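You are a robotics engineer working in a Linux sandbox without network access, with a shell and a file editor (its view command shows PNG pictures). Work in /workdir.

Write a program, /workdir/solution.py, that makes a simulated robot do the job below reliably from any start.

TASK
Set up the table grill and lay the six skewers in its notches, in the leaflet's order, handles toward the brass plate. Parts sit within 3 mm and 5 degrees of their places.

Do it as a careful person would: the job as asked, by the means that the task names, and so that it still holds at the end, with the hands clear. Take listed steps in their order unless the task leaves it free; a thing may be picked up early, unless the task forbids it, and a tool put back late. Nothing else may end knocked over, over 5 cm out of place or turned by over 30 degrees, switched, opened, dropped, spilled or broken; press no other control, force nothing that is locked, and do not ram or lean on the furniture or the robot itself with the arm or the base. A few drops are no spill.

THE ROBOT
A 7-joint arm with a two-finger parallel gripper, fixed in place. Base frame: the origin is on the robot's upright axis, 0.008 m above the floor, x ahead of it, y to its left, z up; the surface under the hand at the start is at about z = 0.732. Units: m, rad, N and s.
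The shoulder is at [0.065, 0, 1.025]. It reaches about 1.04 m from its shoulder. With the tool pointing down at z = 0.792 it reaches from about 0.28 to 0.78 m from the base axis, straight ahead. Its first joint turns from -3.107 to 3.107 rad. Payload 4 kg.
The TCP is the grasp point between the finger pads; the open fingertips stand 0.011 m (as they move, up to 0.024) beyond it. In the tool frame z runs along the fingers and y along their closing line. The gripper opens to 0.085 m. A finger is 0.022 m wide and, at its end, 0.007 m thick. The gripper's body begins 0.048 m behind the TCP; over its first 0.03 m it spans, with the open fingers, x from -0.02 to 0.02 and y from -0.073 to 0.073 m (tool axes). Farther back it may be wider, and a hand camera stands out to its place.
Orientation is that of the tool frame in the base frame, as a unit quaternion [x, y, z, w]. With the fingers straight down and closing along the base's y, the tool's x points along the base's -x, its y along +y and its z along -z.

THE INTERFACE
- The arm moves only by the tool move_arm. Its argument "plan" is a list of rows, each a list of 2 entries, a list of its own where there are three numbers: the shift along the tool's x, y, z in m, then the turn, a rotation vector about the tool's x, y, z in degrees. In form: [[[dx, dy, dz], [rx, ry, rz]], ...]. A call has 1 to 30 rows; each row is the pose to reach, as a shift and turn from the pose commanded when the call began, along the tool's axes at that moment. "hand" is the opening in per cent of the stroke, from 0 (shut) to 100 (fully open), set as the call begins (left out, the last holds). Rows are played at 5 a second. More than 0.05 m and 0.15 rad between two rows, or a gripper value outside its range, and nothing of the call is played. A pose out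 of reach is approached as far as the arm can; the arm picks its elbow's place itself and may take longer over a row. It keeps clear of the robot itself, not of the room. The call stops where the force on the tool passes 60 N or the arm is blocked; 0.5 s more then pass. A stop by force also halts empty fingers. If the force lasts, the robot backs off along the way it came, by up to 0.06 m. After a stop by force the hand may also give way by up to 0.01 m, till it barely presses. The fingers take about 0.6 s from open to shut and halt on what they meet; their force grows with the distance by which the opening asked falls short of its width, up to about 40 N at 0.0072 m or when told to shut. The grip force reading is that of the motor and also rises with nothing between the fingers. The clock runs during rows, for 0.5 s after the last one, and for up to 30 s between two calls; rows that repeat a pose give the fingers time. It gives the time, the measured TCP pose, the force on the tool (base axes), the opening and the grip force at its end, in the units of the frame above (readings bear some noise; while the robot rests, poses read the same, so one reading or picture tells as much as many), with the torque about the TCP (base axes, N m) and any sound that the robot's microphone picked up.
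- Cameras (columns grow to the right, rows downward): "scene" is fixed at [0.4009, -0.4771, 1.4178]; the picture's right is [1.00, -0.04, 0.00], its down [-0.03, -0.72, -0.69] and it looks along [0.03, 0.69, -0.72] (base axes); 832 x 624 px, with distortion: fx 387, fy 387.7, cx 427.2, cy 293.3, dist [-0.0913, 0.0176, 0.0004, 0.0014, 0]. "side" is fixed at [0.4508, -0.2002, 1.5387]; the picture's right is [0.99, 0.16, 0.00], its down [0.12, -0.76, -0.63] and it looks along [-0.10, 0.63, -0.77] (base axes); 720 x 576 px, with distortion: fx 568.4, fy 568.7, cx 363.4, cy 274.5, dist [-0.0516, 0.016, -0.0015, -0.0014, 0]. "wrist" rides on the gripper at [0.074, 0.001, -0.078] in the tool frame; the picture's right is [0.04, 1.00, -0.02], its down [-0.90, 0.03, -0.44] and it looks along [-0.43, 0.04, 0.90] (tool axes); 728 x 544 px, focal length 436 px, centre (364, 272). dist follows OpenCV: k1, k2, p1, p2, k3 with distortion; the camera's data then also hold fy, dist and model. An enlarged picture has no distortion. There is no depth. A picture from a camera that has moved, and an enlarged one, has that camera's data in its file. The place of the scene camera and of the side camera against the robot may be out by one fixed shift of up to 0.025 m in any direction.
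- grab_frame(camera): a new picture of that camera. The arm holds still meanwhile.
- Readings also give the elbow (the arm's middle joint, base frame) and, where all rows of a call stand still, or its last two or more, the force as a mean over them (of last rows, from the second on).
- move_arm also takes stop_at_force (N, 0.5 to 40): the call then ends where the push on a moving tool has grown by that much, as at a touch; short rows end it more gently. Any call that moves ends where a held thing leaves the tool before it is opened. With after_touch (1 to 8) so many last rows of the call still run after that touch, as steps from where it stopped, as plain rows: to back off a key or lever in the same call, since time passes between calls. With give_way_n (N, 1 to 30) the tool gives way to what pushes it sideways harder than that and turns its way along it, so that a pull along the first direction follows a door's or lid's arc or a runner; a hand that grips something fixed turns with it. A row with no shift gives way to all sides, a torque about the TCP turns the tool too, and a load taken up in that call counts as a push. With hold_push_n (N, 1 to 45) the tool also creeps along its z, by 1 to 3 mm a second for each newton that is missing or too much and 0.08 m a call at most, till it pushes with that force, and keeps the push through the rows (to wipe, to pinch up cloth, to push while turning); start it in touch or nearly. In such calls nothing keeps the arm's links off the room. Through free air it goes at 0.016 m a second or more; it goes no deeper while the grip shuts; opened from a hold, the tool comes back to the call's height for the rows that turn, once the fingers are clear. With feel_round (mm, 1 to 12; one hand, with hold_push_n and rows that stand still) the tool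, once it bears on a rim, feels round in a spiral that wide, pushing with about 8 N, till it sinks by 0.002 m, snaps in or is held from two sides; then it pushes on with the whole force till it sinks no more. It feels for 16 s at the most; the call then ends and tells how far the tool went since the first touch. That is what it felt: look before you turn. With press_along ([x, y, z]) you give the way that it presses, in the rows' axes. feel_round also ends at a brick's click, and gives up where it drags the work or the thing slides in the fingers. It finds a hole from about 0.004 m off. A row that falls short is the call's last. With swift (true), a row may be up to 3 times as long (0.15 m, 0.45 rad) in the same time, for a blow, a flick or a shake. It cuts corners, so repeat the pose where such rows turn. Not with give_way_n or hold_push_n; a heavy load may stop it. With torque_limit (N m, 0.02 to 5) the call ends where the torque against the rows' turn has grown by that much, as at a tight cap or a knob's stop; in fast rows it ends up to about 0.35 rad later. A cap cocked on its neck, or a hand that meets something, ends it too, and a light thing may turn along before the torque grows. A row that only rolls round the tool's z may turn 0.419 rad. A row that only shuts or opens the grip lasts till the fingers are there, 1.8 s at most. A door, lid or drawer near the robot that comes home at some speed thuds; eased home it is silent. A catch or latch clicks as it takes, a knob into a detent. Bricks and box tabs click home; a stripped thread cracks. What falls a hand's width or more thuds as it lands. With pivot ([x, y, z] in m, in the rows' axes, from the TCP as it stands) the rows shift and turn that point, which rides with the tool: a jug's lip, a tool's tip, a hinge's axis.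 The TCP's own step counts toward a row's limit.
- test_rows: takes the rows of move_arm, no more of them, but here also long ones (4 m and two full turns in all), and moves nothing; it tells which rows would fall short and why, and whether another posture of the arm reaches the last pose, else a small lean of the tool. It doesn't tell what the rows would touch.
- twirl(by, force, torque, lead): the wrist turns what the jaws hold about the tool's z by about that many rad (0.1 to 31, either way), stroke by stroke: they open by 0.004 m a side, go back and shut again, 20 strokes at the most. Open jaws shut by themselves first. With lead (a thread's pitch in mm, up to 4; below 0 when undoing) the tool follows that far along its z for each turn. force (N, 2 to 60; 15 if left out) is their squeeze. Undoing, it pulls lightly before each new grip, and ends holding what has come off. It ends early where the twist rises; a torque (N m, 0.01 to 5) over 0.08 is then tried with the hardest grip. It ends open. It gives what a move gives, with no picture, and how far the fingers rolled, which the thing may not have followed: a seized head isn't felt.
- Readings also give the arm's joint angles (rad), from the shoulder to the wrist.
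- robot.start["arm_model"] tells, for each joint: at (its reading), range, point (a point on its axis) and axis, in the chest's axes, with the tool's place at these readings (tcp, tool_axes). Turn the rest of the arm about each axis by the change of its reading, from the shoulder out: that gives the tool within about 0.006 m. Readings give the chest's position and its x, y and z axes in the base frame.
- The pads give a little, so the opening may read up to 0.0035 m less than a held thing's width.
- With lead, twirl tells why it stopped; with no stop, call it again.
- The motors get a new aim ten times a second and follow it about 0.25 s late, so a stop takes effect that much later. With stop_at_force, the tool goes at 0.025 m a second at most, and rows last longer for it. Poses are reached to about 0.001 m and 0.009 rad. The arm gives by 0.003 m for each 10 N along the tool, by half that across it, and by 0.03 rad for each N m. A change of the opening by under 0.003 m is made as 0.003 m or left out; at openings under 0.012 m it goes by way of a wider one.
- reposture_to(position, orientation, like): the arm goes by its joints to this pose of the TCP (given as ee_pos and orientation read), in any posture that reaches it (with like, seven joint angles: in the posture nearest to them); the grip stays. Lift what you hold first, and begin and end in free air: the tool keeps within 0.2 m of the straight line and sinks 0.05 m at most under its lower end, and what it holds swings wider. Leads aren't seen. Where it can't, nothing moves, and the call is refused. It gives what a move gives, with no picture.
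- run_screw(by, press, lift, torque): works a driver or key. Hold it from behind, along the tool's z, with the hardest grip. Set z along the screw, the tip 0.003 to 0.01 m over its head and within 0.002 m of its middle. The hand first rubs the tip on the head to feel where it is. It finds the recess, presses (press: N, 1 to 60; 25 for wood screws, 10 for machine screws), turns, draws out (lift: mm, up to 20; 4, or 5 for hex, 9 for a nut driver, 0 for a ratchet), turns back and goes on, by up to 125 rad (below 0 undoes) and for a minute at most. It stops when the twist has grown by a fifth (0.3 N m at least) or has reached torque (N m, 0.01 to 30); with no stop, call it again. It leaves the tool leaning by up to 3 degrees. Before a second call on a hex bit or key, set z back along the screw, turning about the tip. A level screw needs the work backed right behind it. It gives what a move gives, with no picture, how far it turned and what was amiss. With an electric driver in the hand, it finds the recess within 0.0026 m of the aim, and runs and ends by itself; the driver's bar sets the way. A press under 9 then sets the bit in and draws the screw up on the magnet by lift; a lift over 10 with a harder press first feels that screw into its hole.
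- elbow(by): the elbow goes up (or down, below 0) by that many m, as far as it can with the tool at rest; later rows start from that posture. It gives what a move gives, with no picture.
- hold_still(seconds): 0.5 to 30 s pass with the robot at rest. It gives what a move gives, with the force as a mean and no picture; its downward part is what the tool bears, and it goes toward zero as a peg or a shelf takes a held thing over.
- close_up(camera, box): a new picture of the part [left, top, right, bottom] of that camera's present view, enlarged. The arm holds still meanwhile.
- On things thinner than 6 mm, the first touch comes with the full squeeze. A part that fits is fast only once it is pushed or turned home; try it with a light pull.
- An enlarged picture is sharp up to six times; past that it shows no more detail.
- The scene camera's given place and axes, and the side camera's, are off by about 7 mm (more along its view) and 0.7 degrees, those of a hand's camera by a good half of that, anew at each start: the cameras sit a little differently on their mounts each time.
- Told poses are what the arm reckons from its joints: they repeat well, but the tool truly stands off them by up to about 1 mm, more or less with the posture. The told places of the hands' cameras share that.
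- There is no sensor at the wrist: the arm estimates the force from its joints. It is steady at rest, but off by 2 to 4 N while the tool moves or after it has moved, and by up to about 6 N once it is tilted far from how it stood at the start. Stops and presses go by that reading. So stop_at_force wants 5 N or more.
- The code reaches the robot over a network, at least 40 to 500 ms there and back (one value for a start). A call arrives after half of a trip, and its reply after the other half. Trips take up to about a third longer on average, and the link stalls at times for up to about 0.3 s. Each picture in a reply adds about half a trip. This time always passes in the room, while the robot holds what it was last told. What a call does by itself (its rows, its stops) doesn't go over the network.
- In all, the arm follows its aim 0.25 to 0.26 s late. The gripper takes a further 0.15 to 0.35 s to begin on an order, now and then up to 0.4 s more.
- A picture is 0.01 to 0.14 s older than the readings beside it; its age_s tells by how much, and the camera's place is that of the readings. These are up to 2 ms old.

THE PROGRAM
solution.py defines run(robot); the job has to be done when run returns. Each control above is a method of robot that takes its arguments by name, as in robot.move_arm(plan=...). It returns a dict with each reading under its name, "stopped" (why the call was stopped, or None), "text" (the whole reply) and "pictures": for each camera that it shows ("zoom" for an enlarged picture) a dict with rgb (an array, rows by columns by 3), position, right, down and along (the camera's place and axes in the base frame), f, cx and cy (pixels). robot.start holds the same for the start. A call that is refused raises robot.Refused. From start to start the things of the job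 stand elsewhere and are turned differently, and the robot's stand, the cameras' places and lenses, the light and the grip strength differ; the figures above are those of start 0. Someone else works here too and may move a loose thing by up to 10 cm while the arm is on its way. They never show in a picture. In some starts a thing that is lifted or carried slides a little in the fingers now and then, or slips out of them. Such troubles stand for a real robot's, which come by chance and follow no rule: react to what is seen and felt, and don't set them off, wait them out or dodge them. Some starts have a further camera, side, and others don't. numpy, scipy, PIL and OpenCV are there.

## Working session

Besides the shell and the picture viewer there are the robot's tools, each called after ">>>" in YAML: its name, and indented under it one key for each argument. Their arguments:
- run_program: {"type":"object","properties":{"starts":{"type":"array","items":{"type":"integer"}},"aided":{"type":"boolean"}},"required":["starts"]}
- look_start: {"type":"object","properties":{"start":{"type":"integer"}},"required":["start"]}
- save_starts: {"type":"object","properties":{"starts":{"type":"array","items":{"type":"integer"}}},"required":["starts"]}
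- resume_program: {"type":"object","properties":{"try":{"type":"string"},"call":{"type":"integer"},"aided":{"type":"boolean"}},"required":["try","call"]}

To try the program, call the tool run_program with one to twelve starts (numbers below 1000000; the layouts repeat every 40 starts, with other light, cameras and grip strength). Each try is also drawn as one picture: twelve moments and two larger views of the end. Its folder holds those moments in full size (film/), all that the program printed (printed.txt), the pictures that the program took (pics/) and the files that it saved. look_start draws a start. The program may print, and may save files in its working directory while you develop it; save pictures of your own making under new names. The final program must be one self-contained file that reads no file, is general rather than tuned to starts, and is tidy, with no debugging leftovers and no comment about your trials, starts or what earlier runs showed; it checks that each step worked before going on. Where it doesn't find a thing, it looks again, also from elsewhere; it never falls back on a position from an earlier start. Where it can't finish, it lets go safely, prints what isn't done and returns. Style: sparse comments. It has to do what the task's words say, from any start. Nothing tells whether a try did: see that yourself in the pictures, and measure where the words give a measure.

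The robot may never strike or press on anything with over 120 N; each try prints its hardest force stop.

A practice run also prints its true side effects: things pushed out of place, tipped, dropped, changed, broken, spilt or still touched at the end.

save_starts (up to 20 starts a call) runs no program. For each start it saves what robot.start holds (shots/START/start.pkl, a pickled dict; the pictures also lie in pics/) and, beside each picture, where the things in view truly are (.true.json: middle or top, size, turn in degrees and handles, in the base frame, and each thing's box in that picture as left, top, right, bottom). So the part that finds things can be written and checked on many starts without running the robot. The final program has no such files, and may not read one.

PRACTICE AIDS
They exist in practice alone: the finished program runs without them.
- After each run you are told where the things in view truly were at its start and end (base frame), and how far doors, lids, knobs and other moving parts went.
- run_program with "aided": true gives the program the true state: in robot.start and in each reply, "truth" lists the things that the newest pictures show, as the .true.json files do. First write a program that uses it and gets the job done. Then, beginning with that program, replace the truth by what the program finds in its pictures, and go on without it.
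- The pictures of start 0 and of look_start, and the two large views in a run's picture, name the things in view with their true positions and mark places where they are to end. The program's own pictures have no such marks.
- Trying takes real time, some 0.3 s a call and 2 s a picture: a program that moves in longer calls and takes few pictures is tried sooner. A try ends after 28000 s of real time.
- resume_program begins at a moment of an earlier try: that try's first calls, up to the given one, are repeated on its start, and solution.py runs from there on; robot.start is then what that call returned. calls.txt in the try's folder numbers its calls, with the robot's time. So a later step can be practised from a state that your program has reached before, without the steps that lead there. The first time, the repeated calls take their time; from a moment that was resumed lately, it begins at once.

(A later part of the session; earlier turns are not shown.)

>>> run_program:
  starts: [80,82,83,85,87,90,91,92,93,95,88,117]
  aided: true

```text
start 80: the program ran to its end; ended at 671 s after 441 calls; force stops 0; side effects: none; picture: runs/025_start80/film.png
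truly, at the start (base frame, m): table grill middle [0.366, 0.538, 0.773], turned -21.0 degrees; charcoal basket middle [-0.001, 0.569, 0.756], turned 35.0 degrees; charcoal basket middle [0.541, 0.181, 0.756], turned 139.0 degrees; notched rail middle [0.22, 0.373, 0.744], turned -34.0 degrees; notched rail middle [0.254, 0.421, 0.744], turned -45.0 degrees; mince skewer middle [0.195, 0.693, 0.746], turned -34.0 degrees; chicken skewer middle [0.561, 0.377, 0.746], turned 149.0 degrees; pepper skewer middle [0.091, 0.737, 0.746], turned 139.0 degrees; mince skewer middle [0.643, 0.338, 0.746], turned 142.0 degrees; chicken skewer middle [0.13, 0.7, 0.746], turned 144.0 degrees; pepper skewer middle [0.605, 0.383, 0.746], turned 156.0 degrees; triangle pastry middle [0.695, 0.113, 0.745], turned -8.0 degrees; round biscuit middle [0.72, 0.179, 0.746], turned -20.0 degrees; long blue dish middle [0.72, 0.179, 0.736], turned -20.0 degrees; white pastry box right front ear middle [0.862, 0.094, 0.733], turned to -0.0 degrees (shut 90.0, open 0.0)
truly, at the end (base frame, m): table grill middle [0.366, 0.538, 0.773], turned -21.0 degrees; charcoal basket middle [0.306, 0.56, 0.781], turned -21.0 degrees; charcoal basket middle [0.425, 0.515, 0.781], turned 159.0 degrees; notched rail middle [0.346, 0.487, 0.816], turned 159.0 degrees; notched rail middle [0.385, 0.589, 0.816], turned 159.0 degrees; mince skewer middle [0.267, 0.548, 0.82], turned -21.0 degrees; chicken skewer middle [0.41, 0.495, 0.82], turned -21.0 degrees; pepper skewer middle [0.445, 0.481, 0.82], turned -21.0 degrees; mince skewer middle [0.374, 0.508, 0.82], turned -21.0 degrees; chicken skewer middle [0.303, 0.536, 0.82], turned -21.0 degrees; pepper skewer middle [0.339, 0.522, 0.82], turned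 -21.0 degrees; grill leaflet middle [0.466, 0.807, 0.864], turned -33.0 degrees; oblong plate middle [0.14, 0.712, 0.735], turned -36.0 degrees
truly, parts that move: white pastry box right front ear turns from 90 (shut) to 0 (open) degrees: -0 at the start, -0 to -0 on the way, -0 at the end
rail 1: it is no longer where it was seen.
The grill is set up and the six skewers lie in its notches.
real 706 s, cpu 92 s, 441 calls

start 82: the program ran to its end; ended at 746 s after 522 calls; force stops 0; side effects: none; picture: runs/025_start82/film.png
truly, at the start (base frame, m): table grill middle [0.494, 0.422, 0.788], turned -72.0 degrees; charcoal basket middle [0.159, 0.517, 0.77], turned -40.0 degrees; charcoal basket middle [0.49, 0.037, 0.77], turned 22.0 degrees; notched rail middle [0.317, 0.216, 0.758], turned -59.0 degrees; notched rail middle [0.345, 0.295, 0.758], turned -67.0 degrees; mince skewer middle [0.651, 0.196, 0.76], turned -76.0 degrees; chicken skewer middle [0.286, 0.697, 0.76], turned 132.0 degrees; pepper skewer middle [0.336, 0.6, 0.76], turned 115.0 degrees; mince skewer middle [0.646, 0.142, 0.76], turned 115.0 degrees; chicken skewer middle [0.628, 0.236, 0.76], turned -68.0 degrees; pepper skewer middle [0.308, 0.646, 0.76], turned -52.0 degrees; triangle pastry middle [0.614, -0.134, 0.759], turned -25.0 degrees; round biscuit middle [0.657, -0.08, 0.759], turned -37.0 degrees; long blue dish middle [0.657, -0.08, 0.75], turned -37.0 degrees; crescent pastry middle [0.704, -0.019, 0.76], turned -52.0 degrees; oblong plate middle [0.636, 0.198, 0.748], turned -71.0 degrees
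truly, at the end (base frame, m): table grill middle [0.494, 0.422, 0.788], turned -72.0 degrees; charcoal basket middle [0.474, 0.482, 0.795], turned -72.0 degrees; charcoal basket middle [0.515, 0.362, 0.795], turned 108.0 degrees; notched rail middle [0.442, 0.404, 0.831], turned -72.0 degrees; notched rail middle [0.547, 0.439, 0.831], turned -72.0 degrees; mince skewer middle [0.44, 0.506, 0.835], turned -72.0 degrees; chicken skewer middle [0.49, 0.359, 0.835], turned -72.0 degrees; pepper skewer middle [0.464, 0.432, 0.835], turned -72.0 degrees; mince skewer middle [0.476, 0.395, 0.835], turned -72.0 degrees; chicken skewer middle [0.453, 0.47, 0.835], turned -72.0 degrees; pepper skewer middle [0.502, 0.322, 0.835], turned -72.0 degrees; grill leaflet middle [0.636, 0.599, 0.878], turned -58.0 degrees; oblong plate middle [0.326, 0.647, 0.748], turned -58.0 degrees; oblong plate middle [0.636, 0.198, 0.748], turned -71.0 degrees
truly, parts that move: white pastry box inner wall turns from 90 (shut) to 0 (open) degrees: 0 at the start, 0 to 0 on the way, 0 at the end
rail 1: it slipped out of the fingers.
The grill is set up and the six skewers lie in its notches.
real 783 s, cpu 84 s, 522 calls

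start 83: the program ran to its end; ended at 603 s after 420 calls; force stops 0; side effects: none; picture: runs/025_start83/film.png
truly, at the start (base frame, m): table grill middle [0.541, 0.469, 0.774], turned -61.0 degrees; charcoal basket middle [0.187, 0.527, 0.757], turned 158.0 degrees; charcoal basket middle [0.459, 0.157, 0.757], turned -131.0 degrees; notched rail middle [0.302, 0.33, 0.746], turned -56.0 degrees; notched rail middle [0.392, 0.385, 0.746], turned -76.0 degrees; mince skewer middle [0.618, 0.255, 0.747], turned 119.0 degrees; chicken skewer middle [0.673, 0.172, 0.747], turned -62.0 degrees; pepper skewer middle [0.282, 0.69, 0.747], turned 136.0 degrees; mince skewer middle [0.388, 0.622, 0.747], turned -59.0 degrees; chicken skewer middle [0.338, 0.666, 0.747], turned 142.0 degrees; pepper skewer middle [0.646, 0.214, 0.747], turned 108.0 degrees; triangle pastry middle [0.678, 0.017, 0.747], turned -73.0 degrees
truly, at the end (base frame, m): table grill middle [0.541, 0.469, 0.774], turned -61.0 degrees; charcoal basket middle [0.512, 0.524, 0.781], turned 119.0 degrees; charcoal basket middle [0.571, 0.416, 0.781], turned -61.0 degrees; notched rail middle [0.495, 0.444, 0.815], turned -61.0 degrees; notched rail middle [0.587, 0.495, 0.815], turned -61.0 degrees; mince skewer middle [0.528, 0.442, 0.819], turned -61.0 degrees; chicken skewer middle [0.547, 0.41, 0.819], turned -61.0 degrees; pepper skewer middle [0.565, 0.377, 0.819], turned -61.0 degrees; mince skewer middle [0.476, 0.539, 0.819], turned -61.0 degrees; chicken skewer middle [0.493, 0.507, 0.819], turned -61.0 degrees; pepper skewer middle [0.51, 0.474, 0.819], turned -61.0 degrees; grill leaflet middle [0.717, 0.627, 0.866], turned -55.0 degrees; oblong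 plate middle [0.342, 0.655, 0.736], turned -49.0 degrees
The grill is set up and the six skewers lie in its notches.
real 644 s, cpu 59 s, 420 calls

start 85: the program ran to its end; ended at 840 s after 457 calls; force stops 0; side effects: none; picture: runs/025_start85/film.png
truly, at the start (base frame, m): table grill middle [0.478, 0.402, 0.777], turned 131.0 degrees; charcoal basket middle [0.111, 0.473, 0.76], turned -137.0 degrees; charcoal basket middle [0.446, 0.067, 0.76], turned -160.0 degrees; notched rail middle [0.26, 0.251, 0.748], turned 136.0 degrees; notched rail middle [0.397, 0.293, 0.748], turned -37.0 degrees; mince skewer middle [0.625, 0.197, 0.75], turned -35.0 degrees; chicken skewer middle [0.642, 0.155, 0.75], turned 141.0 degrees; pepper skewer middle [0.323, 0.559, 0.75], turned 149.0 degrees; mince skewer middle [0.246, 0.627, 0.75], turned 155.0 degrees; chicken skewer middle [0.293, 0.609, 0.75], turned -39.0 degrees; pepper skewer middle [0.575, 0.203, 0.75], turned -45.0 degrees; oblong plate middle [0.625, 0.189, 0.739], turned -34.0 degrees; grill leaflet middle [0.691, 0.53, 0.869], turned -50.0 degrees; triangle pastry middle [0.661, -0.008, 0.75], turned -61.0 degrees; round biscuit middle [0.726, 0.011, 0.75], turned -73.0 degrees
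truly, at the end (base frame, m): table grill middle [0.478, 0.402, 0.777], turned 131.0 degrees; charcoal basket middle [0.438, 0.448, 0.784], turned 131.0 degrees; charcoal basket middle [0.52, 0.356, 0.784], turned -49.0 degrees; notched rail middle [0.439, 0.367, 0.819], turned 131.0 degrees; notched rail middle [0.519, 0.436, 0.819], turned 131.0 degrees; mince skewer middle [0.558, 0.347, 0.823], turned 131.0 degrees; chicken skewer middle [0.534, 0.375, 0.823], turned 130.0 degrees; pepper skewer middle [0.436, 0.488, 0.823], turned 131.0 degrees; mince skewer middle [0.485, 0.431, 0.823], turned 131.0 degrees; chicken skewer middle [0.46, 0.46, 0.823], turned 131.0 degrees; pepper skewer middle [0.509, 0.403, 0.823], turned 131.0 degrees; grill leaflet middle [0.691, 0.53, 0.869], turned -50.0 degrees; oblong plate middle [0.625, 0.189, 0.739], turned -34.0 degrees
basket 2: it slipped out of the fingers.
The grill is set up and the six skewers lie in its notches.
real 825 s, cpu 71 s, 457 calls

start 87: the program ran to its end; ended at 601 s after 431 calls; force stops 0; side effects: none; picture: runs/025_start87/film.png
truly, at the start (base frame, m): table grill middle [0.505, 0.454, 0.779], turned -72.0 degrees; charcoal basket middle [0.218, 0.438, 0.762], turned 124.0 degrees; charcoal basket middle [0.518, 0.115, 0.762], turned -111.0 degrees; notched rail middle [0.348, 0.254, 0.75], turned -60.0 degrees; notched rail middle [0.377, 0.384, 0.75], turned -66.0 degrees; mince skewer middle [0.307, 0.694, 0.752], turned 131.0 degrees; chicken skewer middle [0.305, 0.633, 0.752], turned -56.0 degrees; pepper skewer middle [0.24, 0.706, 0.752], turned 137.0 degrees; mince skewer middle [0.657, 0.285, 0.752], turned -40.0 degrees; chicken skewer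 middle [0.692, 0.184, 0.752], turned -36.0 degrees; pepper skewer middle [0.683, 0.243, 0.752], turned 132.0 degrees
truly, at the end (base frame, m): table grill middle [0.505, 0.454, 0.779], turned -72.0 degrees; charcoal basket middle [0.485, 0.512, 0.786], turned 108.0 degrees; charcoal basket middle [0.525, 0.394, 0.786], turned -72.0 degrees; notched rail middle [0.454, 0.437, 0.821], turned -72.0 degrees; notched rail middle [0.556, 0.471, 0.821], turned -72.0 degrees; mince skewer middle [0.452, 0.537, 0.825], turned -72.0 degrees; chicken skewer middle [0.464, 0.501, 0.825], turned -72.0 degrees; pepper skewer middle [0.511, 0.356, 0.825], turned -72.0 degrees; mince skewer middle [0.487, 0.429, 0.825], turned -72.0 degrees; chicken skewer middle [0.499, 0.393, 0.825], turned -72.0 degrees; pepper skewer middle [0.475, 0.464, 0.825], turned -72.0 degrees; grill leaflet middle [0.667, 0.662, 0.871], turned -45.0 degrees; oblong plate middle [0.285, 0.691, 0.741], turned -48.0 degrees; oblong plate middle [0.676, 0.242, 0.741], turned -49.0 degrees
The grill is set up and the six skewers lie in its notches.
real 651 s, cpu 56 s, 431 calls

start 90: the program ran to its end; ended at 783 s after 423 calls; force stops 0; side effects: none; picture: runs/025_start90/film.png
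truly, at the start (base frame, m): table grill middle [0.362, 0.579, 0.784], turned -17.0 degrees; charcoal basket middle [0.029, 0.592, 0.766], turned 52.0 degrees; charcoal basket middle [0.414, 0.254, 0.766], turned -48.0 degrees; notched rail middle [0.206, 0.39, 0.754], turned -37.0 degrees; notched rail middle [0.245, 0.486, 0.754], turned 141.0 degrees; mince skewer middle [0.145, 0.751, 0.756], turned 147.0 degrees; chicken skewer middle [0.171, 0.717, 0.756], turned 138.0 degrees; pepper skewer middle [0.605, 0.366, 0.756], turned 111.0 degrees; mince skewer middle [0.587, 0.401, 0.756], turned -62.0 degrees; chicken skewer middle [0.545, 0.455, 0.756], turned 135.0 degrees; pepper skewer middle [0.094, 0.769, 0.756], turned 131.0 degrees; oblong plate middle [0.571, 0.407, 0.745], turned -50.0 degrees; triangle pastry middle [0.688, 0.19, 0.755], turned -53.0 degrees; round biscuit middle [0.754, 0.22, 0.756], turned -65.0 degrees; long blue dish middle [0.754, 0.22, 0.746], turned -65.0 degrees; white pastry box inner wall middle [0.732, 0.067, 0.743], turned to 0.0 degrees (shut 90.0, open 0.0)
truly, at the end (base frame, m): table grill middle [0.362, 0.579, 0.784], turned -17.0 degrees; charcoal basket middle [0.301, 0.598, 0.791], turned -17.0 degrees; charcoal basket middle [0.422, 0.561, 0.791], turned -17.0 degrees; notched rail middle [0.346, 0.527, 0.827], turned 163.0 degrees; notched rail middle [0.378, 0.631, 0.827], turned -17.0 degrees; mince skewer middle [0.262, 0.583, 0.831], turned -17.0 degrees; chicken skewer middle [0.299, 0.572, 0.831], turned -17.0 degrees; pepper skewer middle [0.447, 0.527, 0.831], turned -17.0 degrees; mince skewer middle [0.373, 0.549, 0.831], turned -17.0 degrees; chicken skewer middle [0.41, 0.539, 0.831], turned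 -17.0 degrees; pepper skewer middle [0.336, 0.561, 0.831], turned -17.0 degrees; grill leaflet middle [0.57, 0.717, 0.875], turned -38.0 degrees; oblong plate middle [0.135, 0.749, 0.745], turned -42.0 degrees; oblong plate middle [0.571, 0.407, 0.745], turned -50.0 degrees
truly, parts that move: white pastry box inner wall turns from 90 (shut) to 0 (open) degrees: 0 at the start, 0 to 0 on the way, 0 at the end
The grill is set up and the six skewers lie in its notches.
real 766 s, cpu 73 s, 423 calls

start 91: the program ran to its end; ended at 546 s after 203 calls; force stops 0; side effects: none; picture: runs/025_start91/film.png
truly, at the start (base frame, m): table grill middle [0.468, 0.567, 0.78], turned -22.0 degrees; charcoal basket middle [0.108, 0.581, 0.763], turned -48.0 degrees; charcoal basket middle [0.557, 0.196, 0.763], turned 145.0 degrees; notched rail middle [0.366, 0.464, 0.752], turned -31.0 degrees; notched rail middle [0.342, 0.363, 0.752], turned 146.0 degrees; mince skewer middle [0.653, 0.347, 0.753], turned 142.0 degrees; chicken skewer middle [0.276, 0.701, 0.753], turned 141.0 degrees; pepper skewer middle [0.31, 0.66, 0.753], turned -25.0 degrees; mince skewer middle [0.618, 0.393, 0.753], turned -45.0 degrees; chicken skewer middle [0.697, 0.338, 0.753], turned -44.0 degrees; pepper skewer middle [0.245, 0.731, 0.753], turned 147.0 degrees; oblong plate middle [0.667, 0.363, 0.742], turned -41.0 degrees; triangle pastry middle [0.746, 0.133, 0.753], turned -42.0 degrees; round biscuit middle [0.802, 0.173, 0.754], turned -54.0 degrees
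truly, at the end (base frame, m): table grill middle [0.468, 0.567, 0.78], turned -22.0 degrees; charcoal basket middle [0.41, 0.59, 0.788], turned -22.0 degrees; charcoal basket middle [0.589, 0.109, 0.763], turned 146.0 degrees; notched rail middle [0.366, 0.464, 0.752], turned -31.0 degrees; notched rail middle [0.342, 0.363, 0.752], turned 146.0 degrees; mince skewer middle [0.653, 0.347, 0.753], turned 142.0 degrees; chicken skewer middle [0.276, 0.701, 0.753], turned 141.0 degrees; pepper skewer middle [0.31, 0.66, 0.753], turned -25.0 degrees; mince skewer middle [0.618, 0.393, 0.753], turned -45.0 degrees; chicken skewer middle [0.697, 0.338, 0.753], turned -44.0 degrees; pepper skewer middle [0.245, 0.731, 0.753], turned 147.0 degrees; grill leaflet middle [0.62, 0.774, 0.872], turned -44.0 degrees; oblong plate middle [0.667, 0.363, 0.742], turned -41.0 degrees; oblong plate middle [0.278, 0.713, 0.742], turned -38.0 degrees
truly, parts that move: white pastry box left front ear turns from 90 (shut) to 0 (open) degrees: -0 at the start, -0 to -0 on the way, -0 at the end
basket 2: it is no longer where it was seen.
basket 2: no such part was found that the hand can take.
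basket 2: no such part was found that the hand can take.
Stopped: not every basket could be placed. Not done: basket 2, rail 1, rail 2, skewer 1 (mince), skewer 2 (chicken), skewer 3 (pepper), skewer 4 (mince), skewer 5 (chicken), skewer 6 (pepper).
real 826 s, cpu 297 s, 203 calls

start 92: the program ran to its end; ended at 618 s after 444 calls; force stops 0; side effects: none; picture: runs/025_start92/film.png
truly, at the start (base frame, m): table grill middle [0.394, 0.418, 0.791], turned -44.0 degrees; charcoal basket middle [0.048, 0.514, 0.772], turned -40.0 degrees; charcoal basket middle [0.417, 0.039, 0.772], turned -64.0 degrees; notched rail middle [0.243, 0.312, 0.76], turned -43.0 degrees; notched rail middle [0.289, 0.33, 0.76], turned -47.0 degrees; mince skewer middle [0.531, 0.206, 0.762], turned -51.0 degrees; chicken skewer middle [0.231, 0.623, 0.762], turned -37.0 degrees; pepper skewer middle [0.252, 0.586, 0.762], turned -39.0 degrees; mince skewer middle [0.18, 0.643, 0.762], turned -41.0 degrees; chicken skewer middle [0.567, 0.18, 0.762], turned 126.0 degrees; pepper skewer middle [0.578, 0.133, 0.762], turned -54.0 degrees; oblong plate middle [0.221, 0.615, 0.75], turned -49.0 degrees
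truly, at the end (base frame, m): table grill middle [0.394, 0.418, 0.791], turned -44.0 degrees; charcoal basket middle [0.346, 0.466, 0.799], turned -44.0 degrees; charcoal basket middle [0.443, 0.372, 0.799], turned -44.0 degrees; notched rail middle [0.353, 0.376, 0.836], turned -44.0 degrees; notched rail middle [0.434, 0.46, 0.836], turned -44.0 degrees; mince skewer middle [0.389, 0.385, 0.841], turned -44.0 degrees; chicken skewer middle [0.332, 0.442, 0.841], turned -44.0 degrees; pepper skewer middle [0.361, 0.414, 0.841], turned -44.0 degrees; mince skewer middle [0.302, 0.47, 0.841], turned -44.0 degrees; chicken skewer middle [0.42, 0.357, 0.841], turned -44.0 degrees; pepper skewer middle [0.449, 0.329, 0.841], turned -44.0 degrees; oblong plate middle [0.221, 0.615, 0.75], turned -49.0 degrees; grill leaflet middle [0.556, 0.661, 0.879], turned -51.0 degrees
The grill is set up and the six skewers lie in its notches.
real 659 s, cpu 68 s, 444 calls

start 93: the program ran to its end; ended at 587 s after 415 calls; force stops 0; side effects: none; picture: runs/025_start93/film.png
truly, at the start (base frame, m): table grill middle [0.464, 0.386, 0.771], turned -70.0 degrees; charcoal basket middle [0.124, 0.404, 0.754], turned -57.0 degrees; charcoal basket middle [0.492, -0.003, 0.754], turned 162.0 degrees; notched rail middle [0.403, 0.269, 0.742], turned -55.0 degrees; notched rail middle [0.308, 0.181, 0.742], turned 125.0 degrees; mince skewer middle [0.606, 0.141, 0.744], turned 150.0 degrees; chicken skewer middle [0.697, 0.069, 0.744], turned -34.0 degrees; pepper skewer middle [0.239, 0.611, 0.744], turned 127.0 degrees; mince skewer middle [0.314, 0.546, 0.744], turned -44.0 degrees; chicken skewer middle [0.295, 0.593, 0.744], turned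 120.0 degrees; pepper skewer middle [0.651, 0.105, 0.744], turned 146.0 degrees; oblong plate middle [0.283, 0.586, 0.733], turned -45.0 degrees; grill leaflet middle [0.674, 0.517, 0.863], turned -46.0 degrees
truly, at the end (base frame, m): table grill middle [0.464, 0.386, 0.771], turned -70.0 degrees; charcoal basket middle [0.442, 0.443, 0.778], turned -70.0 degrees; charcoal basket middle [0.485, 0.328, 0.778], turned 110.0 degrees; notched rail middle [0.515, 0.406, 0.813], turned -70.0 degrees; notched rail middle [0.414, 0.368, 0.813], turned 110.0 degrees; mince skewer middle [0.448, 0.361, 0.817], turned -70.0 degrees; chicken skewer middle [0.462, 0.325, 0.817], turned -70.0 degrees; pepper skewer middle [0.436, 0.397, 0.817], turned -70.0 degrees; mince skewer middle [0.409, 0.467, 0.817], turned -70.0 degrees; chicken skewer middle [0.423, 0.432, 0.817], turned -70.0 degrees; pepper skewer middle [0.474, 0.29, 0.817], turned -70.0 degrees; oblong plate middle [0.283, 0.586, 0.733], turned -45.0 degrees; grill leaflet middle [0.674, 0.517, 0.863], turned -46.0 degrees
The grill is set up and the six skewers lie in its notches.
real 630 s, cpu 58 s, 415 calls

start 95: the program ran to its end; ended at 672 s after 410 calls; force stops 0; side effects: none; picture: runs/025_start95/film.png
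truly, at the start (base frame, m): table grill middle [0.356, 0.432, 0.774], turned -47.0 degrees; charcoal basket middle [0.023, 0.438, 0.757], turned -20.0 degrees; charcoal basket middle [0.457, 0.225, 0.757], turned -42.0 degrees; notched rail middle [0.366, 0.175, 0.745], turned -33.0 degrees; notched rail middle [0.235, 0.359, 0.745], turned 136.0 degrees; mince skewer middle [0.175, 0.572, 0.747], turned -30.0 degrees; chicken skewer middle [0.135, 0.594, 0.747], turned 136.0 degrees; pepper skewer middle [0.583, 0.37, 0.747], turned 160.0 degrees; mince skewer middle [0.675, 0.328, 0.747], turned -25.0 degrees; chicken skewer middle [0.125, 0.643, 0.747], turned 123.0 degrees; pepper skewer middle [0.613, 0.324, 0.747], turned -19.0 degrees; oblong plate middle [0.15, 0.6, 0.736], turned -38.0 degrees
truly, at the end (base frame, m): table grill middle [0.356, 0.432, 0.774], turned -47.0 degrees; charcoal basket middle [0.398, 0.386, 0.781], turned -47.0 degrees; charcoal basket middle [0.314, 0.477, 0.781], turned -47.0 degrees; notched rail middle [0.316, 0.395, 0.816], turned 133.0 degrees; notched rail middle [0.394, 0.468, 0.816], turned 133.0 degrees; mince skewer middle [0.272, 0.485, 0.82], turned -47.0 degrees; chicken skewer middle [0.297, 0.456, 0.82], turned -47.0 degrees; pepper skewer middle [0.323, 0.429, 0.82], turned -47.0 degrees; mince skewer middle [0.35, 0.402, 0.82], turned -47.0 degrees; chicken skewer middle [0.375, 0.374, 0.82], turned -47.0 degrees; pepper skewer middle [0.401, 0.346, 0.82], turned -47.0 degrees; oblong plate middle [0.15, 0.6, 0.736], turned -38.0 degrees; grill leaflet middle [0.492, 0.704, 0.866], turned -21.0 degrees
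The grill is set up and the six skewers lie in its notches.
real 716 s, cpu 72 s, 410 calls

start 88: the program ran to its end; ended at 708 s after 436 calls; force stops 0; side effects: none; picture: runs/025_start88/film.png
truly, at the start (base frame, m): table grill middle [0.569, -0.035, 0.786], turned -61.0 degrees; charcoal basket middle [0.335, 0.147, 0.768], turned -78.0 degrees; charcoal basket middle [0.419, -0.354, 0.768], turned -91.0 degrees; notched rail middle [0.337, -0.082, 0.757], turned 88.0 degrees; notched rail middle [0.407, -0.036, 0.757], turned -96.0 degrees; mince skewer middle [0.481, 0.263, 0.759], turned -82.0 degrees; chicken skewer middle [0.6, -0.314, 0.759], turned -83.0 degrees; pepper skewer middle [0.568, -0.257, 0.759], turned 102.0 degrees; mince skewer middle [0.489, 0.324, 0.759], turned 95.0 degrees; chicken skewer middle [0.522, 0.207, 0.759], turned 82.0 degrees; pepper skewer middle [0.594, -0.353, 0.759], turned 93.0 degrees; oblong plate middle [0.507, 0.269, 0.748], turned -86.0 degrees
truly, at the end (base frame, m): table grill middle [0.569, -0.035, 0.786], turned -61.0 degrees; charcoal basket middle [0.539, 0.019, 0.793], turned -62.0 degrees; charcoal basket middle [0.599, -0.089, 0.793], turned -61.0 degrees; notched rail middle [0.616, -0.009, 0.828], turned 118.0 degrees; notched rail middle [0.522, -0.06, 0.828], turned -62.0 degrees; mince skewer middle [0.502, 0.036, 0.832], turned -62.0 degrees; chicken skewer middle [0.574, -0.096, 0.832], turned -62.0 degrees; pepper skewer middle [0.538, -0.029, 0.832], turned -62.0 degrees; mince skewer middle [0.557, -0.063, 0.832], turned -62.0 degrees; chicken skewer middle [0.521, 0.004, 0.832], turned -61.0 degrees; pepper skewer middle [0.591, -0.13, 0.832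], turned -62.0 degrees; grill leaflet middle [0.803, 0.005, 0.878], turned -86.0 degrees; oblong plate middle [0.507, 0.269, 0.748], turned -86.0 degrees; oblong plate middle [0.6, -0.294, 0.748], turned -71.0 degrees
basket 2: it is no longer where it was seen.
The grill is set up and the six skewers lie in its notches.
real 785 s, cpu 100 s, 436 calls

start 117: the program ran to its end; ended at 1261 s after 651 calls; force stops 0; side effects: none; picture: runs/025_start117/film.png
truly, at the start (base frame, m): table grill middle [0.435, 0.396, 0.777], turned -27.0 degrees; charcoal basket middle [0.091, 0.39, 0.758], turned 47.0 degrees; charcoal basket middle [0.475, 0.074, 0.758], turned -53.0 degrees; notched rail middle [0.278, 0.232, 0.746], turned 140.0 degrees; notched rail middle [0.352, 0.279, 0.746], turned -22.0 degrees; mince skewer middle [0.654, 0.188, 0.747], turned -36.0 degrees; chicken skewer middle [0.68, 0.165, 0.747], turned 141.0 degrees; pepper skewer middle [0.202, 0.558, 0.747], turned -22.0 degrees; mince skewer middle [0.148, 0.593, 0.747], turned 151.0 degrees; chicken skewer middle [0.62, 0.209, 0.747], turned 137.0 degrees; pepper skewer middle [0.241, 0.541, 0.747], turned 156.0 degrees; oblong plate middle [0.206, 0.569, 0.736], turned -28.0 degrees; grill leaflet middle [0.62, 0.553, 0.866], turned -39.0 degrees
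truly, at the end (base frame, m): table grill middle [0.435, 0.396, 0.777], turned -27.0 degrees; charcoal basket middle [0.375, 0.426, 0.784], turned -27.0 degrees; charcoal basket middle [0.495, 0.367, 0.784], turned -27.0 degrees; notched rail middle [0.409, 0.345, 0.821], turned 153.0 degrees; notched rail middle [0.461, 0.448, 0.821], turned -27.0 degrees; mince skewer middle [0.441, 0.363, 0.826], turned -27.0 degrees; chicken skewer middle [0.478, 0.346, 0.826], turned -27.0 degrees; pepper skewer middle [0.514, 0.328, 0.826], turned -27.0 degrees; mince skewer middle [0.333, 0.419, 0.826], turned -27.0 degrees; chicken skewer middle [0.37, 0.4, 0.826], turned -27.0 degrees; pepper skewer middle [0.404, 0.381, 0.826], turned -27.0 degrees; grill leaflet middle [0.62, 0.553, 0.866], turned -39.0 degrees; oblong plate middle [0.206, 0.569, 0.736], turned -28.0 degrees
skewer 4 (mince): it slipped out of the fingers.
skewer 4 (mince): the fingers met something.
skewer 4 (mince): the fingers met something.
skewer 4 (mince): the fingers met something.
The grill is set up and the six skewers lie in its notches.
real 1424 s, cpu 426 s, 651 calls
```

```bash
cd /workdir; python dev/sum.py 025; cat dev/d.sh; cat runs/025_start91/dbg.txt | cut -c1-200 | head -120
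```

```text
025_start117 OK   1.3 1.4 1.2 1.0 +0.7 +0.2 -1.6 -1.2 +0.1 +0.1 | 651 calls 1261s
     [87] SLID 0.64 0.87 [294] SLID 0.75 0.89 [337] it slipped [415] STOP approach [417] the fingers met something [453] STOP approach [455] the fingers met something [503] STOP approach [505] the fingers met something [588] SLID 0.5 0.64
025_start80 OK   1.4 0.8 0.5 0.8 -1.4 +0.2 -0.2 -0.8 -0.2 1.8 | 441 calls 670s
     [122] it is no longer where it was seen [268] SLID 0.63 0.83 [309] SLID 0.63 0.78
025_start82 OK   0.8 1.1 0.9 0.6 +0.2 +1.1 -0.5 -0.9 +1.0 +0.6 | 522 calls 746s
     [129] it slipped [148] == rail 1 FALLEN rail s0.97 v1.00 err[-0.3 [185] == rail 1 FALLEN rail s0.86 v1.00 err[ 0.3 [198] SLID 0.78 0.86
025_start83 OK   1.9 0.8 0.7 0.4 +0.3 -0.2 -1.2 -0.9 +0.4 +0.3 | 420 calls 603s
025_start85 OK   1.4 0.8 1.1 1.5 +0.1 -0.4 -0.1 1.7 -0.9 -1.3 | 457 calls 840s
     [93] it slipped [279] SLID 0.74 0.86 [319] SLID 0.63 0.84
025_start87 OK   1.1 1.2 0.3 0.3 +0.2 +0.2 -1.1 -0.9 -0.9 -1.3 | 431 calls 601s
     [291] SLID 0.63 0.83
025_start88 OK   0.5 0.5 0.5 0.8 -0.6 +0.6 -0.4 -0.1 -1.1 -2.6 | 436 calls 708s
     [79] it is no longer where it was seen [300] SLID 0.65 0.77 [419] SLID 0.67 0.78
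025_start90 OK   0.9 1.0 0.4 0.4 -0.9 -0.6 -0.3 -0.9 +0.4 -0.2 | 423 calls 783s
     [407] SLID 0.72 0.83
025_start91 FAIL 0.5 124.8! 208.1! 120.3! 318.4! 201.8! 185.7! 215.1! 272.1! 290.6! | 203 calls 546s
     [81] it is no longer where it was seen [142] no such part was found that the hand can t [196] no such part was found that the hand can t
025_start92 OK   1.6 1.1 0.6 1.0 -0.6 +0.1 +0.1 -1.3 +0.1 +0.2 | 444 calls 618s
     [69] NOT IN PLACE basket 1 [271] SLID 0.68 0.87
025_start93 OK   1.0 0.8 1.6 0.7 +0.8 +1.7 +1.6 +0.2 +0.7 -0.3 | 415 calls 587s
     [161] SLID 0.93 0.95 [322] SLID 0.73 0.84
025_start95 FAIL 0.6 0.8 1.4 0.8 2.2 -2.8! -2.2 -0.8 -1.5 -1.5 | 410 calls 672s
     [235] SLID 0.74 0.85
#!/bin/bash
# d.sh run from to [grep -v pattern]
awk -F'[][]' -v a=$2 -v b=$3 '{ if (substr($0,1,1)=="[") p=($2+0>=a && $2+0<=b); if (p) print}' /workdir/runs/$1/dbg.txt | grep -v "${4:-^$}" | sed 's/  */ /g; s/stopped in //; s/the force on the tool changed by as much as was aske\?/force/' | cut -c1-150
[4] grill [((0.43), (0.85), (0.64)), ((0.39), (0.58), (0.71)), ((0.38), (0.52), (0.76))]
[34] calib 491 [ 3.   0.   8.5  1.4  1.8 -0.9 -0.6  1.4  0.3 -0.9 -0.5  0.8] [(0.88), (0.88), (0.88), (0.28)] grill s0.86 v1.00 err[-1.1 -0.6 -0.8 -0.3]
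[34] brass 0.8333333333333334 1.0 [0.19 0.61 0.76 0.86]
[34] loose
      basket s0.94 v1.00 err[-1.9 -0.2 -0.8 -0. ]
      basket s0.92 v1.00 err[ 1.6 -1.  -0.8  0.1]
      rail s0.91 v1.00 err[ 0.8  1.6 -0.8  0.2]
      rail s0.89 v1.00 err[-1.7 -1.  -0.8  0.5]
      pepper s0.79 v1.00 err[-1.   1.7 -0.7  0.6]
      chicken s0.79 v1.00 err[ 0.8  0.6 -0.7  0.1]
      chicken s0.78 v1.00 err[ 1.4 -1.5 -0.7 -0.6]
      pepper s0.77 v1.00 err[ 1.3 -1.1 -0.7  0.7]
      mince s0.76 v1.00 err[ 0.8  0.7 -0.7 -0.1]
      mince s0.76 v1.00 err[ 1.9 -0.4 -0.7  0.2]
[34] leaflet [(0.69), (0.7), (0.7), (0.5)] 0.9240827111847425 0.4057853339934983 ['mcpNcp', 'NcpNcp', 'mcpmcp', 'mcpmcp']
[40] examine basket s0.94 v1.00 err[-1.2  0.5  0.5 -0.2]
[40] == basket 1  basket s0.94 v1.00 err[-1.2  0.5  0.5 -0.2]
[40] grasp cost 0.1 yaw 0 [0. 0.] [ 0.  0. 53.] 35
[44] still there basket s0.88 v0.82 err[-0.9  0.5  0.5 -0.1]
[47] still there basket s0.84 v0.76 err[-0.7  0.5  0.5 -0.2]
[48] width 0.0132 32.4 [-0.1 -0.2  0.1]
[52] in hand [ 0.6  0.2 -0.2] [ 0.  -0.4 -0.1] basket s0.86 v0.67 err[ 0.6  1.1  0.3 -0.6] 32.6
[52] check grill grill s0.82 v0.49 err[-1.3 -0.2 -0.8 -0.3]
[56] in hand [-0.1 -0.1 -0.2] [0.  0.5 0.1] basket s0.90 v0.67 err[-0.2  0.9  0.2 -0.5] 32.0
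[60] down [[-0.4, 0.2, 1.1], [-0.1, 0.2, 1.2]] slant 0
[60] gap 1.2
[69] grill grill s0.88 v1.00 err[-1.1 -0.5 -0.8 -0.3]
[69] review basket 1 [-0.5  0.6  0.5] [0.1 0.9 0.1] basket s0.89 v1.00 err[-0.3  1.9 -0.5 -0.2]
[75] examine basket s0.93 v1.00 err[ 0.1 -0.6  0.9  0.1]
[75] == basket 2  basket s0.93 v1.00 err[ 0.1 -0.6  0.9  0.1]
[75] grasp cost 0.2 yaw 0 [6. 0.] [-2.  0. 54.] 35
[79] still there basket s0.02 v0.82 err[ 0.1 -0.6  0.9  0.1]
[81] TROUBLE it is no longer where it was seen
[88] grill grill s0.88 v1.00 err[-1.1 -0.3 -0.8 -0.3]
[88] review basket 1 [-0.5  0.5  0.9] [-0.2  0.8  0.1] basket s0.87 v1.00 err[-0.1  1.7 -0.1 -0.2]
[88] review basket 2 [-0.8  1.5 -4.6] [-0.4 -0.7  0. ] basket s0.37 v1.00 err[  -0.9 -122.3   -5.6   -0.2]
[94] examine basket s0.07 v1.00 err[15.7  3.7 -0.8 -0.6]
[94] seek
[100] seek
[100] seek
[106] seek
[106] seek
[112] seek
[112] seek
[118] seek
[118] seek
[124] seek
[124] seek
[130] seek
[130] seek
[136] seek
[136] seek
[142] seek
[142] seek
[142] TROUBLE no such part was found that the hand can take
[148] grill grill s0.88 v1.00 err[-1.1 -0.4 -0.8 -0.2]
[148] review basket 1 [-0.5  0.6  0.6] [-0.1  0.8  0. ] basket s0.88 v1.00 err[-0.2  1.8 -0.4 -0.2]
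[148] review basket 2 [-1.   1.6 -4.8] [-0.2  0.  -0. ] basket s0.35 v1.00 err[  -1.3 -122.3   -5.8   -0.2]
[154] seek
[154] seek
[160] seek
[160] seek
[166] seek
[166] seek
[172] seek
[172] seek
[178] seek
[178] seek
[184] seek
[184] seek
[190] seek
[190] seek
[196] seek
[196] seek
[196] TROUBLE no such part was found that the hand can take
[202] grill grill s0.88 v1.00 err[-1.  -0.3 -0.8 -0.2]
[202] review basket 1 [-0.4  0.6  0.5] [-0.1  0.6  0. ] basket s0.89 v1.00 err[-0.   1.8 -0.5 -0.2]
[202] review basket 2 [-1.   1.6 -4.9] [-0.2 -0.1  0.1] basket s0.34 v1.00 err[  -1.1 -122.3   -6.    -0.2]
```

```bash
cd /workdir && cat dev/lib.py dev/show.py; cat dev/bench.py | head -40
```

```text
import sys,pickle,time,json,glob,os
for f in sorted(glob.glob('/workdir/src/*.py')): exec(compile(open(f).read(),f,'exec'))
np.set_printoptions(suppress=True,linewidth=200)
def dbg(*a): print(*a)
def truth_things(T,k=None):
    out=[]
    for t in T or []:
        n=t['name']
        sh=GRILL if n=='table grill' else BASKET if 'basket' in n else RAIL if 'rail' in n else SKEWER if 'skewer' in n else None
        if sh is None: continue
        if sh is SKEWER: P=frame(t['centre'],UP*(t['yaw']+90+180*(t['tilt']>90))*DEG)@frame((0.0255*k,0,0))
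        else: P=frame([*t['centre'][:2],t['foot_top_z'][0]],UP*(t['yaw']+90*(sh is BASKET))*DEG)
        out.append(Thing(sh,P,k,kind=n.split()[0] if sh is SKEWER else None));out[-1].tilt=t['tilt'];out[-1].raw=t
    return out
class Run:
    def __init__(s,d):
        if not os.path.isdir(str(d)): d=glob.glob('/workdir/runs/%03d_*'%int(d))[0]
        s.d=d;s.log=pickle.load(open(d+'/log.pkl','rb'))
        files=sorted(f for f in glob.glob(d+'/pics/*.png') if not os.path.basename(f).startswith('000'))
        s.shots={};st=None;s.k=s.z=None
        for e in s.log:
            if 'ee_pos' in e['reply']: st=e['reply']
            for t in e['reply'].get('truth') or []:
                if t['name']=='table grill' and s.k is None: s.k=t['size'][0]/0.3;s.z=t['foot_top_z'][0]
            if e['name'] in('grab_frame','close_up'):
                s.shots[e['n']]=dict(e,state=st,file=files[len(s.shots)] if len(s.shots)<len(files) else None)
        s.corr=None
        if os.path.exists(d+'/corr.npy'): s.corr=np.r_[np.load(d+'/corr.npy'),np.zeros(5)][:12]
        if os.path.exists(d+'/corr2.npy'): s.corr=np.load(d+'/corr2.npy')
    def view(s,n,corr=True):
        e=s.shots[n];p=dict(list(e['reply']['pictures'].values())[0]);p['rgb']=cv2.imread(e['file'])[:,:,::-1].copy();st=e['state']
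        v=View(p,frame(st['ee_pos'],Rotation.from_quat(st['orientation']).as_rotvec()),joint_screws(s.log[0]['reply'],st['joint angles']),st['width'],s.corr if corr else UNCORRECTED);v.n=n
        return v
    def truth(s,n): return truth_things(s.log[[e['n'] for e in s.log].index(n)]['reply'].get('truth'),s.k)
    def where(s,name): return [n for n,e in s.shots.items() if name in e['stack']]
def draw(v,things,zoom=1,mask=True,crop=None,gamma=0.75):
    im=(255*(v.rgb[:,:,::-1]/255)**gamma).astype(np.uint8)
    if mask: cv2.drawContours(im,cv2.findContours(v.clear.astype(np.uint8),cv2.RETR_LIST,cv2.CHAIN_APPROX_SIMPLE)[0],-1,(255,128,0),1)
    im=cv2.resize(im,None,fx=zoom,fy=zoom,interpolation=cv2.INTER_CUBIC)
    for j,t in enumerate(things):
        P=apply(t.pose,t.shape.points*t.scale);T=t.shape.tangents@t.pose[:3,:3].T
        P=P+unit(np.cross(T,P-v.pose[:3,3]))*(t.shape.radius*t.scale)[:,None]
        for u in (v.project(P)+0.5)*zoom-0.5:
            if np.abs(u).max()<1e4: cv2.circle(im,tuple(np.round(u*16).astype(int)),16,[(0,255,0),(0,0,255),(255,0,255),(0,255,255)][j%4],-1,cv2.LINE_AA,4)
    if crop is not None:
        u=(v.project(crop[0])*zoom).astype(int);w,h=crop[1:]
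        x=np.clip(u[0]-w//2,0,im.shape[1]-w);y=np.clip(u[1]-h//2,0,im.shape[0]-h);im=im[y:y+h,x:x+w].copy()
    cv2.putText(im,str(getattr(v,'n','')),(5,22),0,0.7,(0,255,255),2)
    return im
def sheet(ims,cols,w=None,out='/workdir/view/a.jpg'):
    if w: ims=[cv2.resize(i,(w,w*i.shape[0]//i.shape[1]),interpolation=cv2.INTER_AREA) for i in ims]
    ims=list(ims)
    while len(ims)%cols: ims.append(ims[0]*0)
    cv2.imwrite(out,np.vstack([np.hstack(ims[i:i+cols]) for i in range(0,len(ims),cols)]))
def err(a,t):
    d=inverse(t.pose)@a.pose;y=wrap(yaw_of(d)*360/a.shape.turns)*a.shape.turns/360
    return np.r_[d[:3,3]*1e3,y/DEG]
exec(open('dev/lib.py').read())
ims=[]
for a in sys.argv[1:]:
    if not a.isdigit(): r=Run('runs/'+a);continue
    n=min([n for n in r.shots if n>=int(a)]);ims.append(draw(r.view(n),[],mask=False))
cols=2 if len(ims)<5 else 3 if len(ims)<10 else 4
sheet(ims,cols,{2:728,3:560,4:450}[cols])
exec(open('dev/lib.py').read())
def dbg(*a,**k): pass
def chk(a): return ''
from multiprocessing import Pool
cv2.setNumThreads(1)
def runs(pre=('013','014','019','02','03','04')):
    return [d for p in pre for d in sorted(glob.glob('runs/%s*'%p)) if '014_start58' not in d and os.path.exists(d+'/corr.npy') and os.path.exists(d+'/log.pkl')]
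def pairs(r):
    ns=r.where('look_twice');out=[];i=0
    while i+1<len(ns):
        if r.shots[ns[i]]['stack']==r.shots[ns[i+1]]['stack'] and ns[i+1]-ns[i]<5: out.append((ns[i],ns[i+1],'review' if 'look_at_grill' in r.shots[ns[i]]['stack'] else 'examine'));i+=2
        else: i+=1
    return out
def both(r,a,b):
    T=r.truth(b);return T+[t for t in r.truth(a) if all(np.linalg.norm(t.place-u.place)>0.005 for u in T)]
def pct(x,q=(0,2,10,50,90,100)): return np.percentile(x,q).round(2) if len(x) else None
def pmap(f,xs):
    with Pool(min(len(xs),os.cpu_count())) as p: return p.map(f,xs,1)
```

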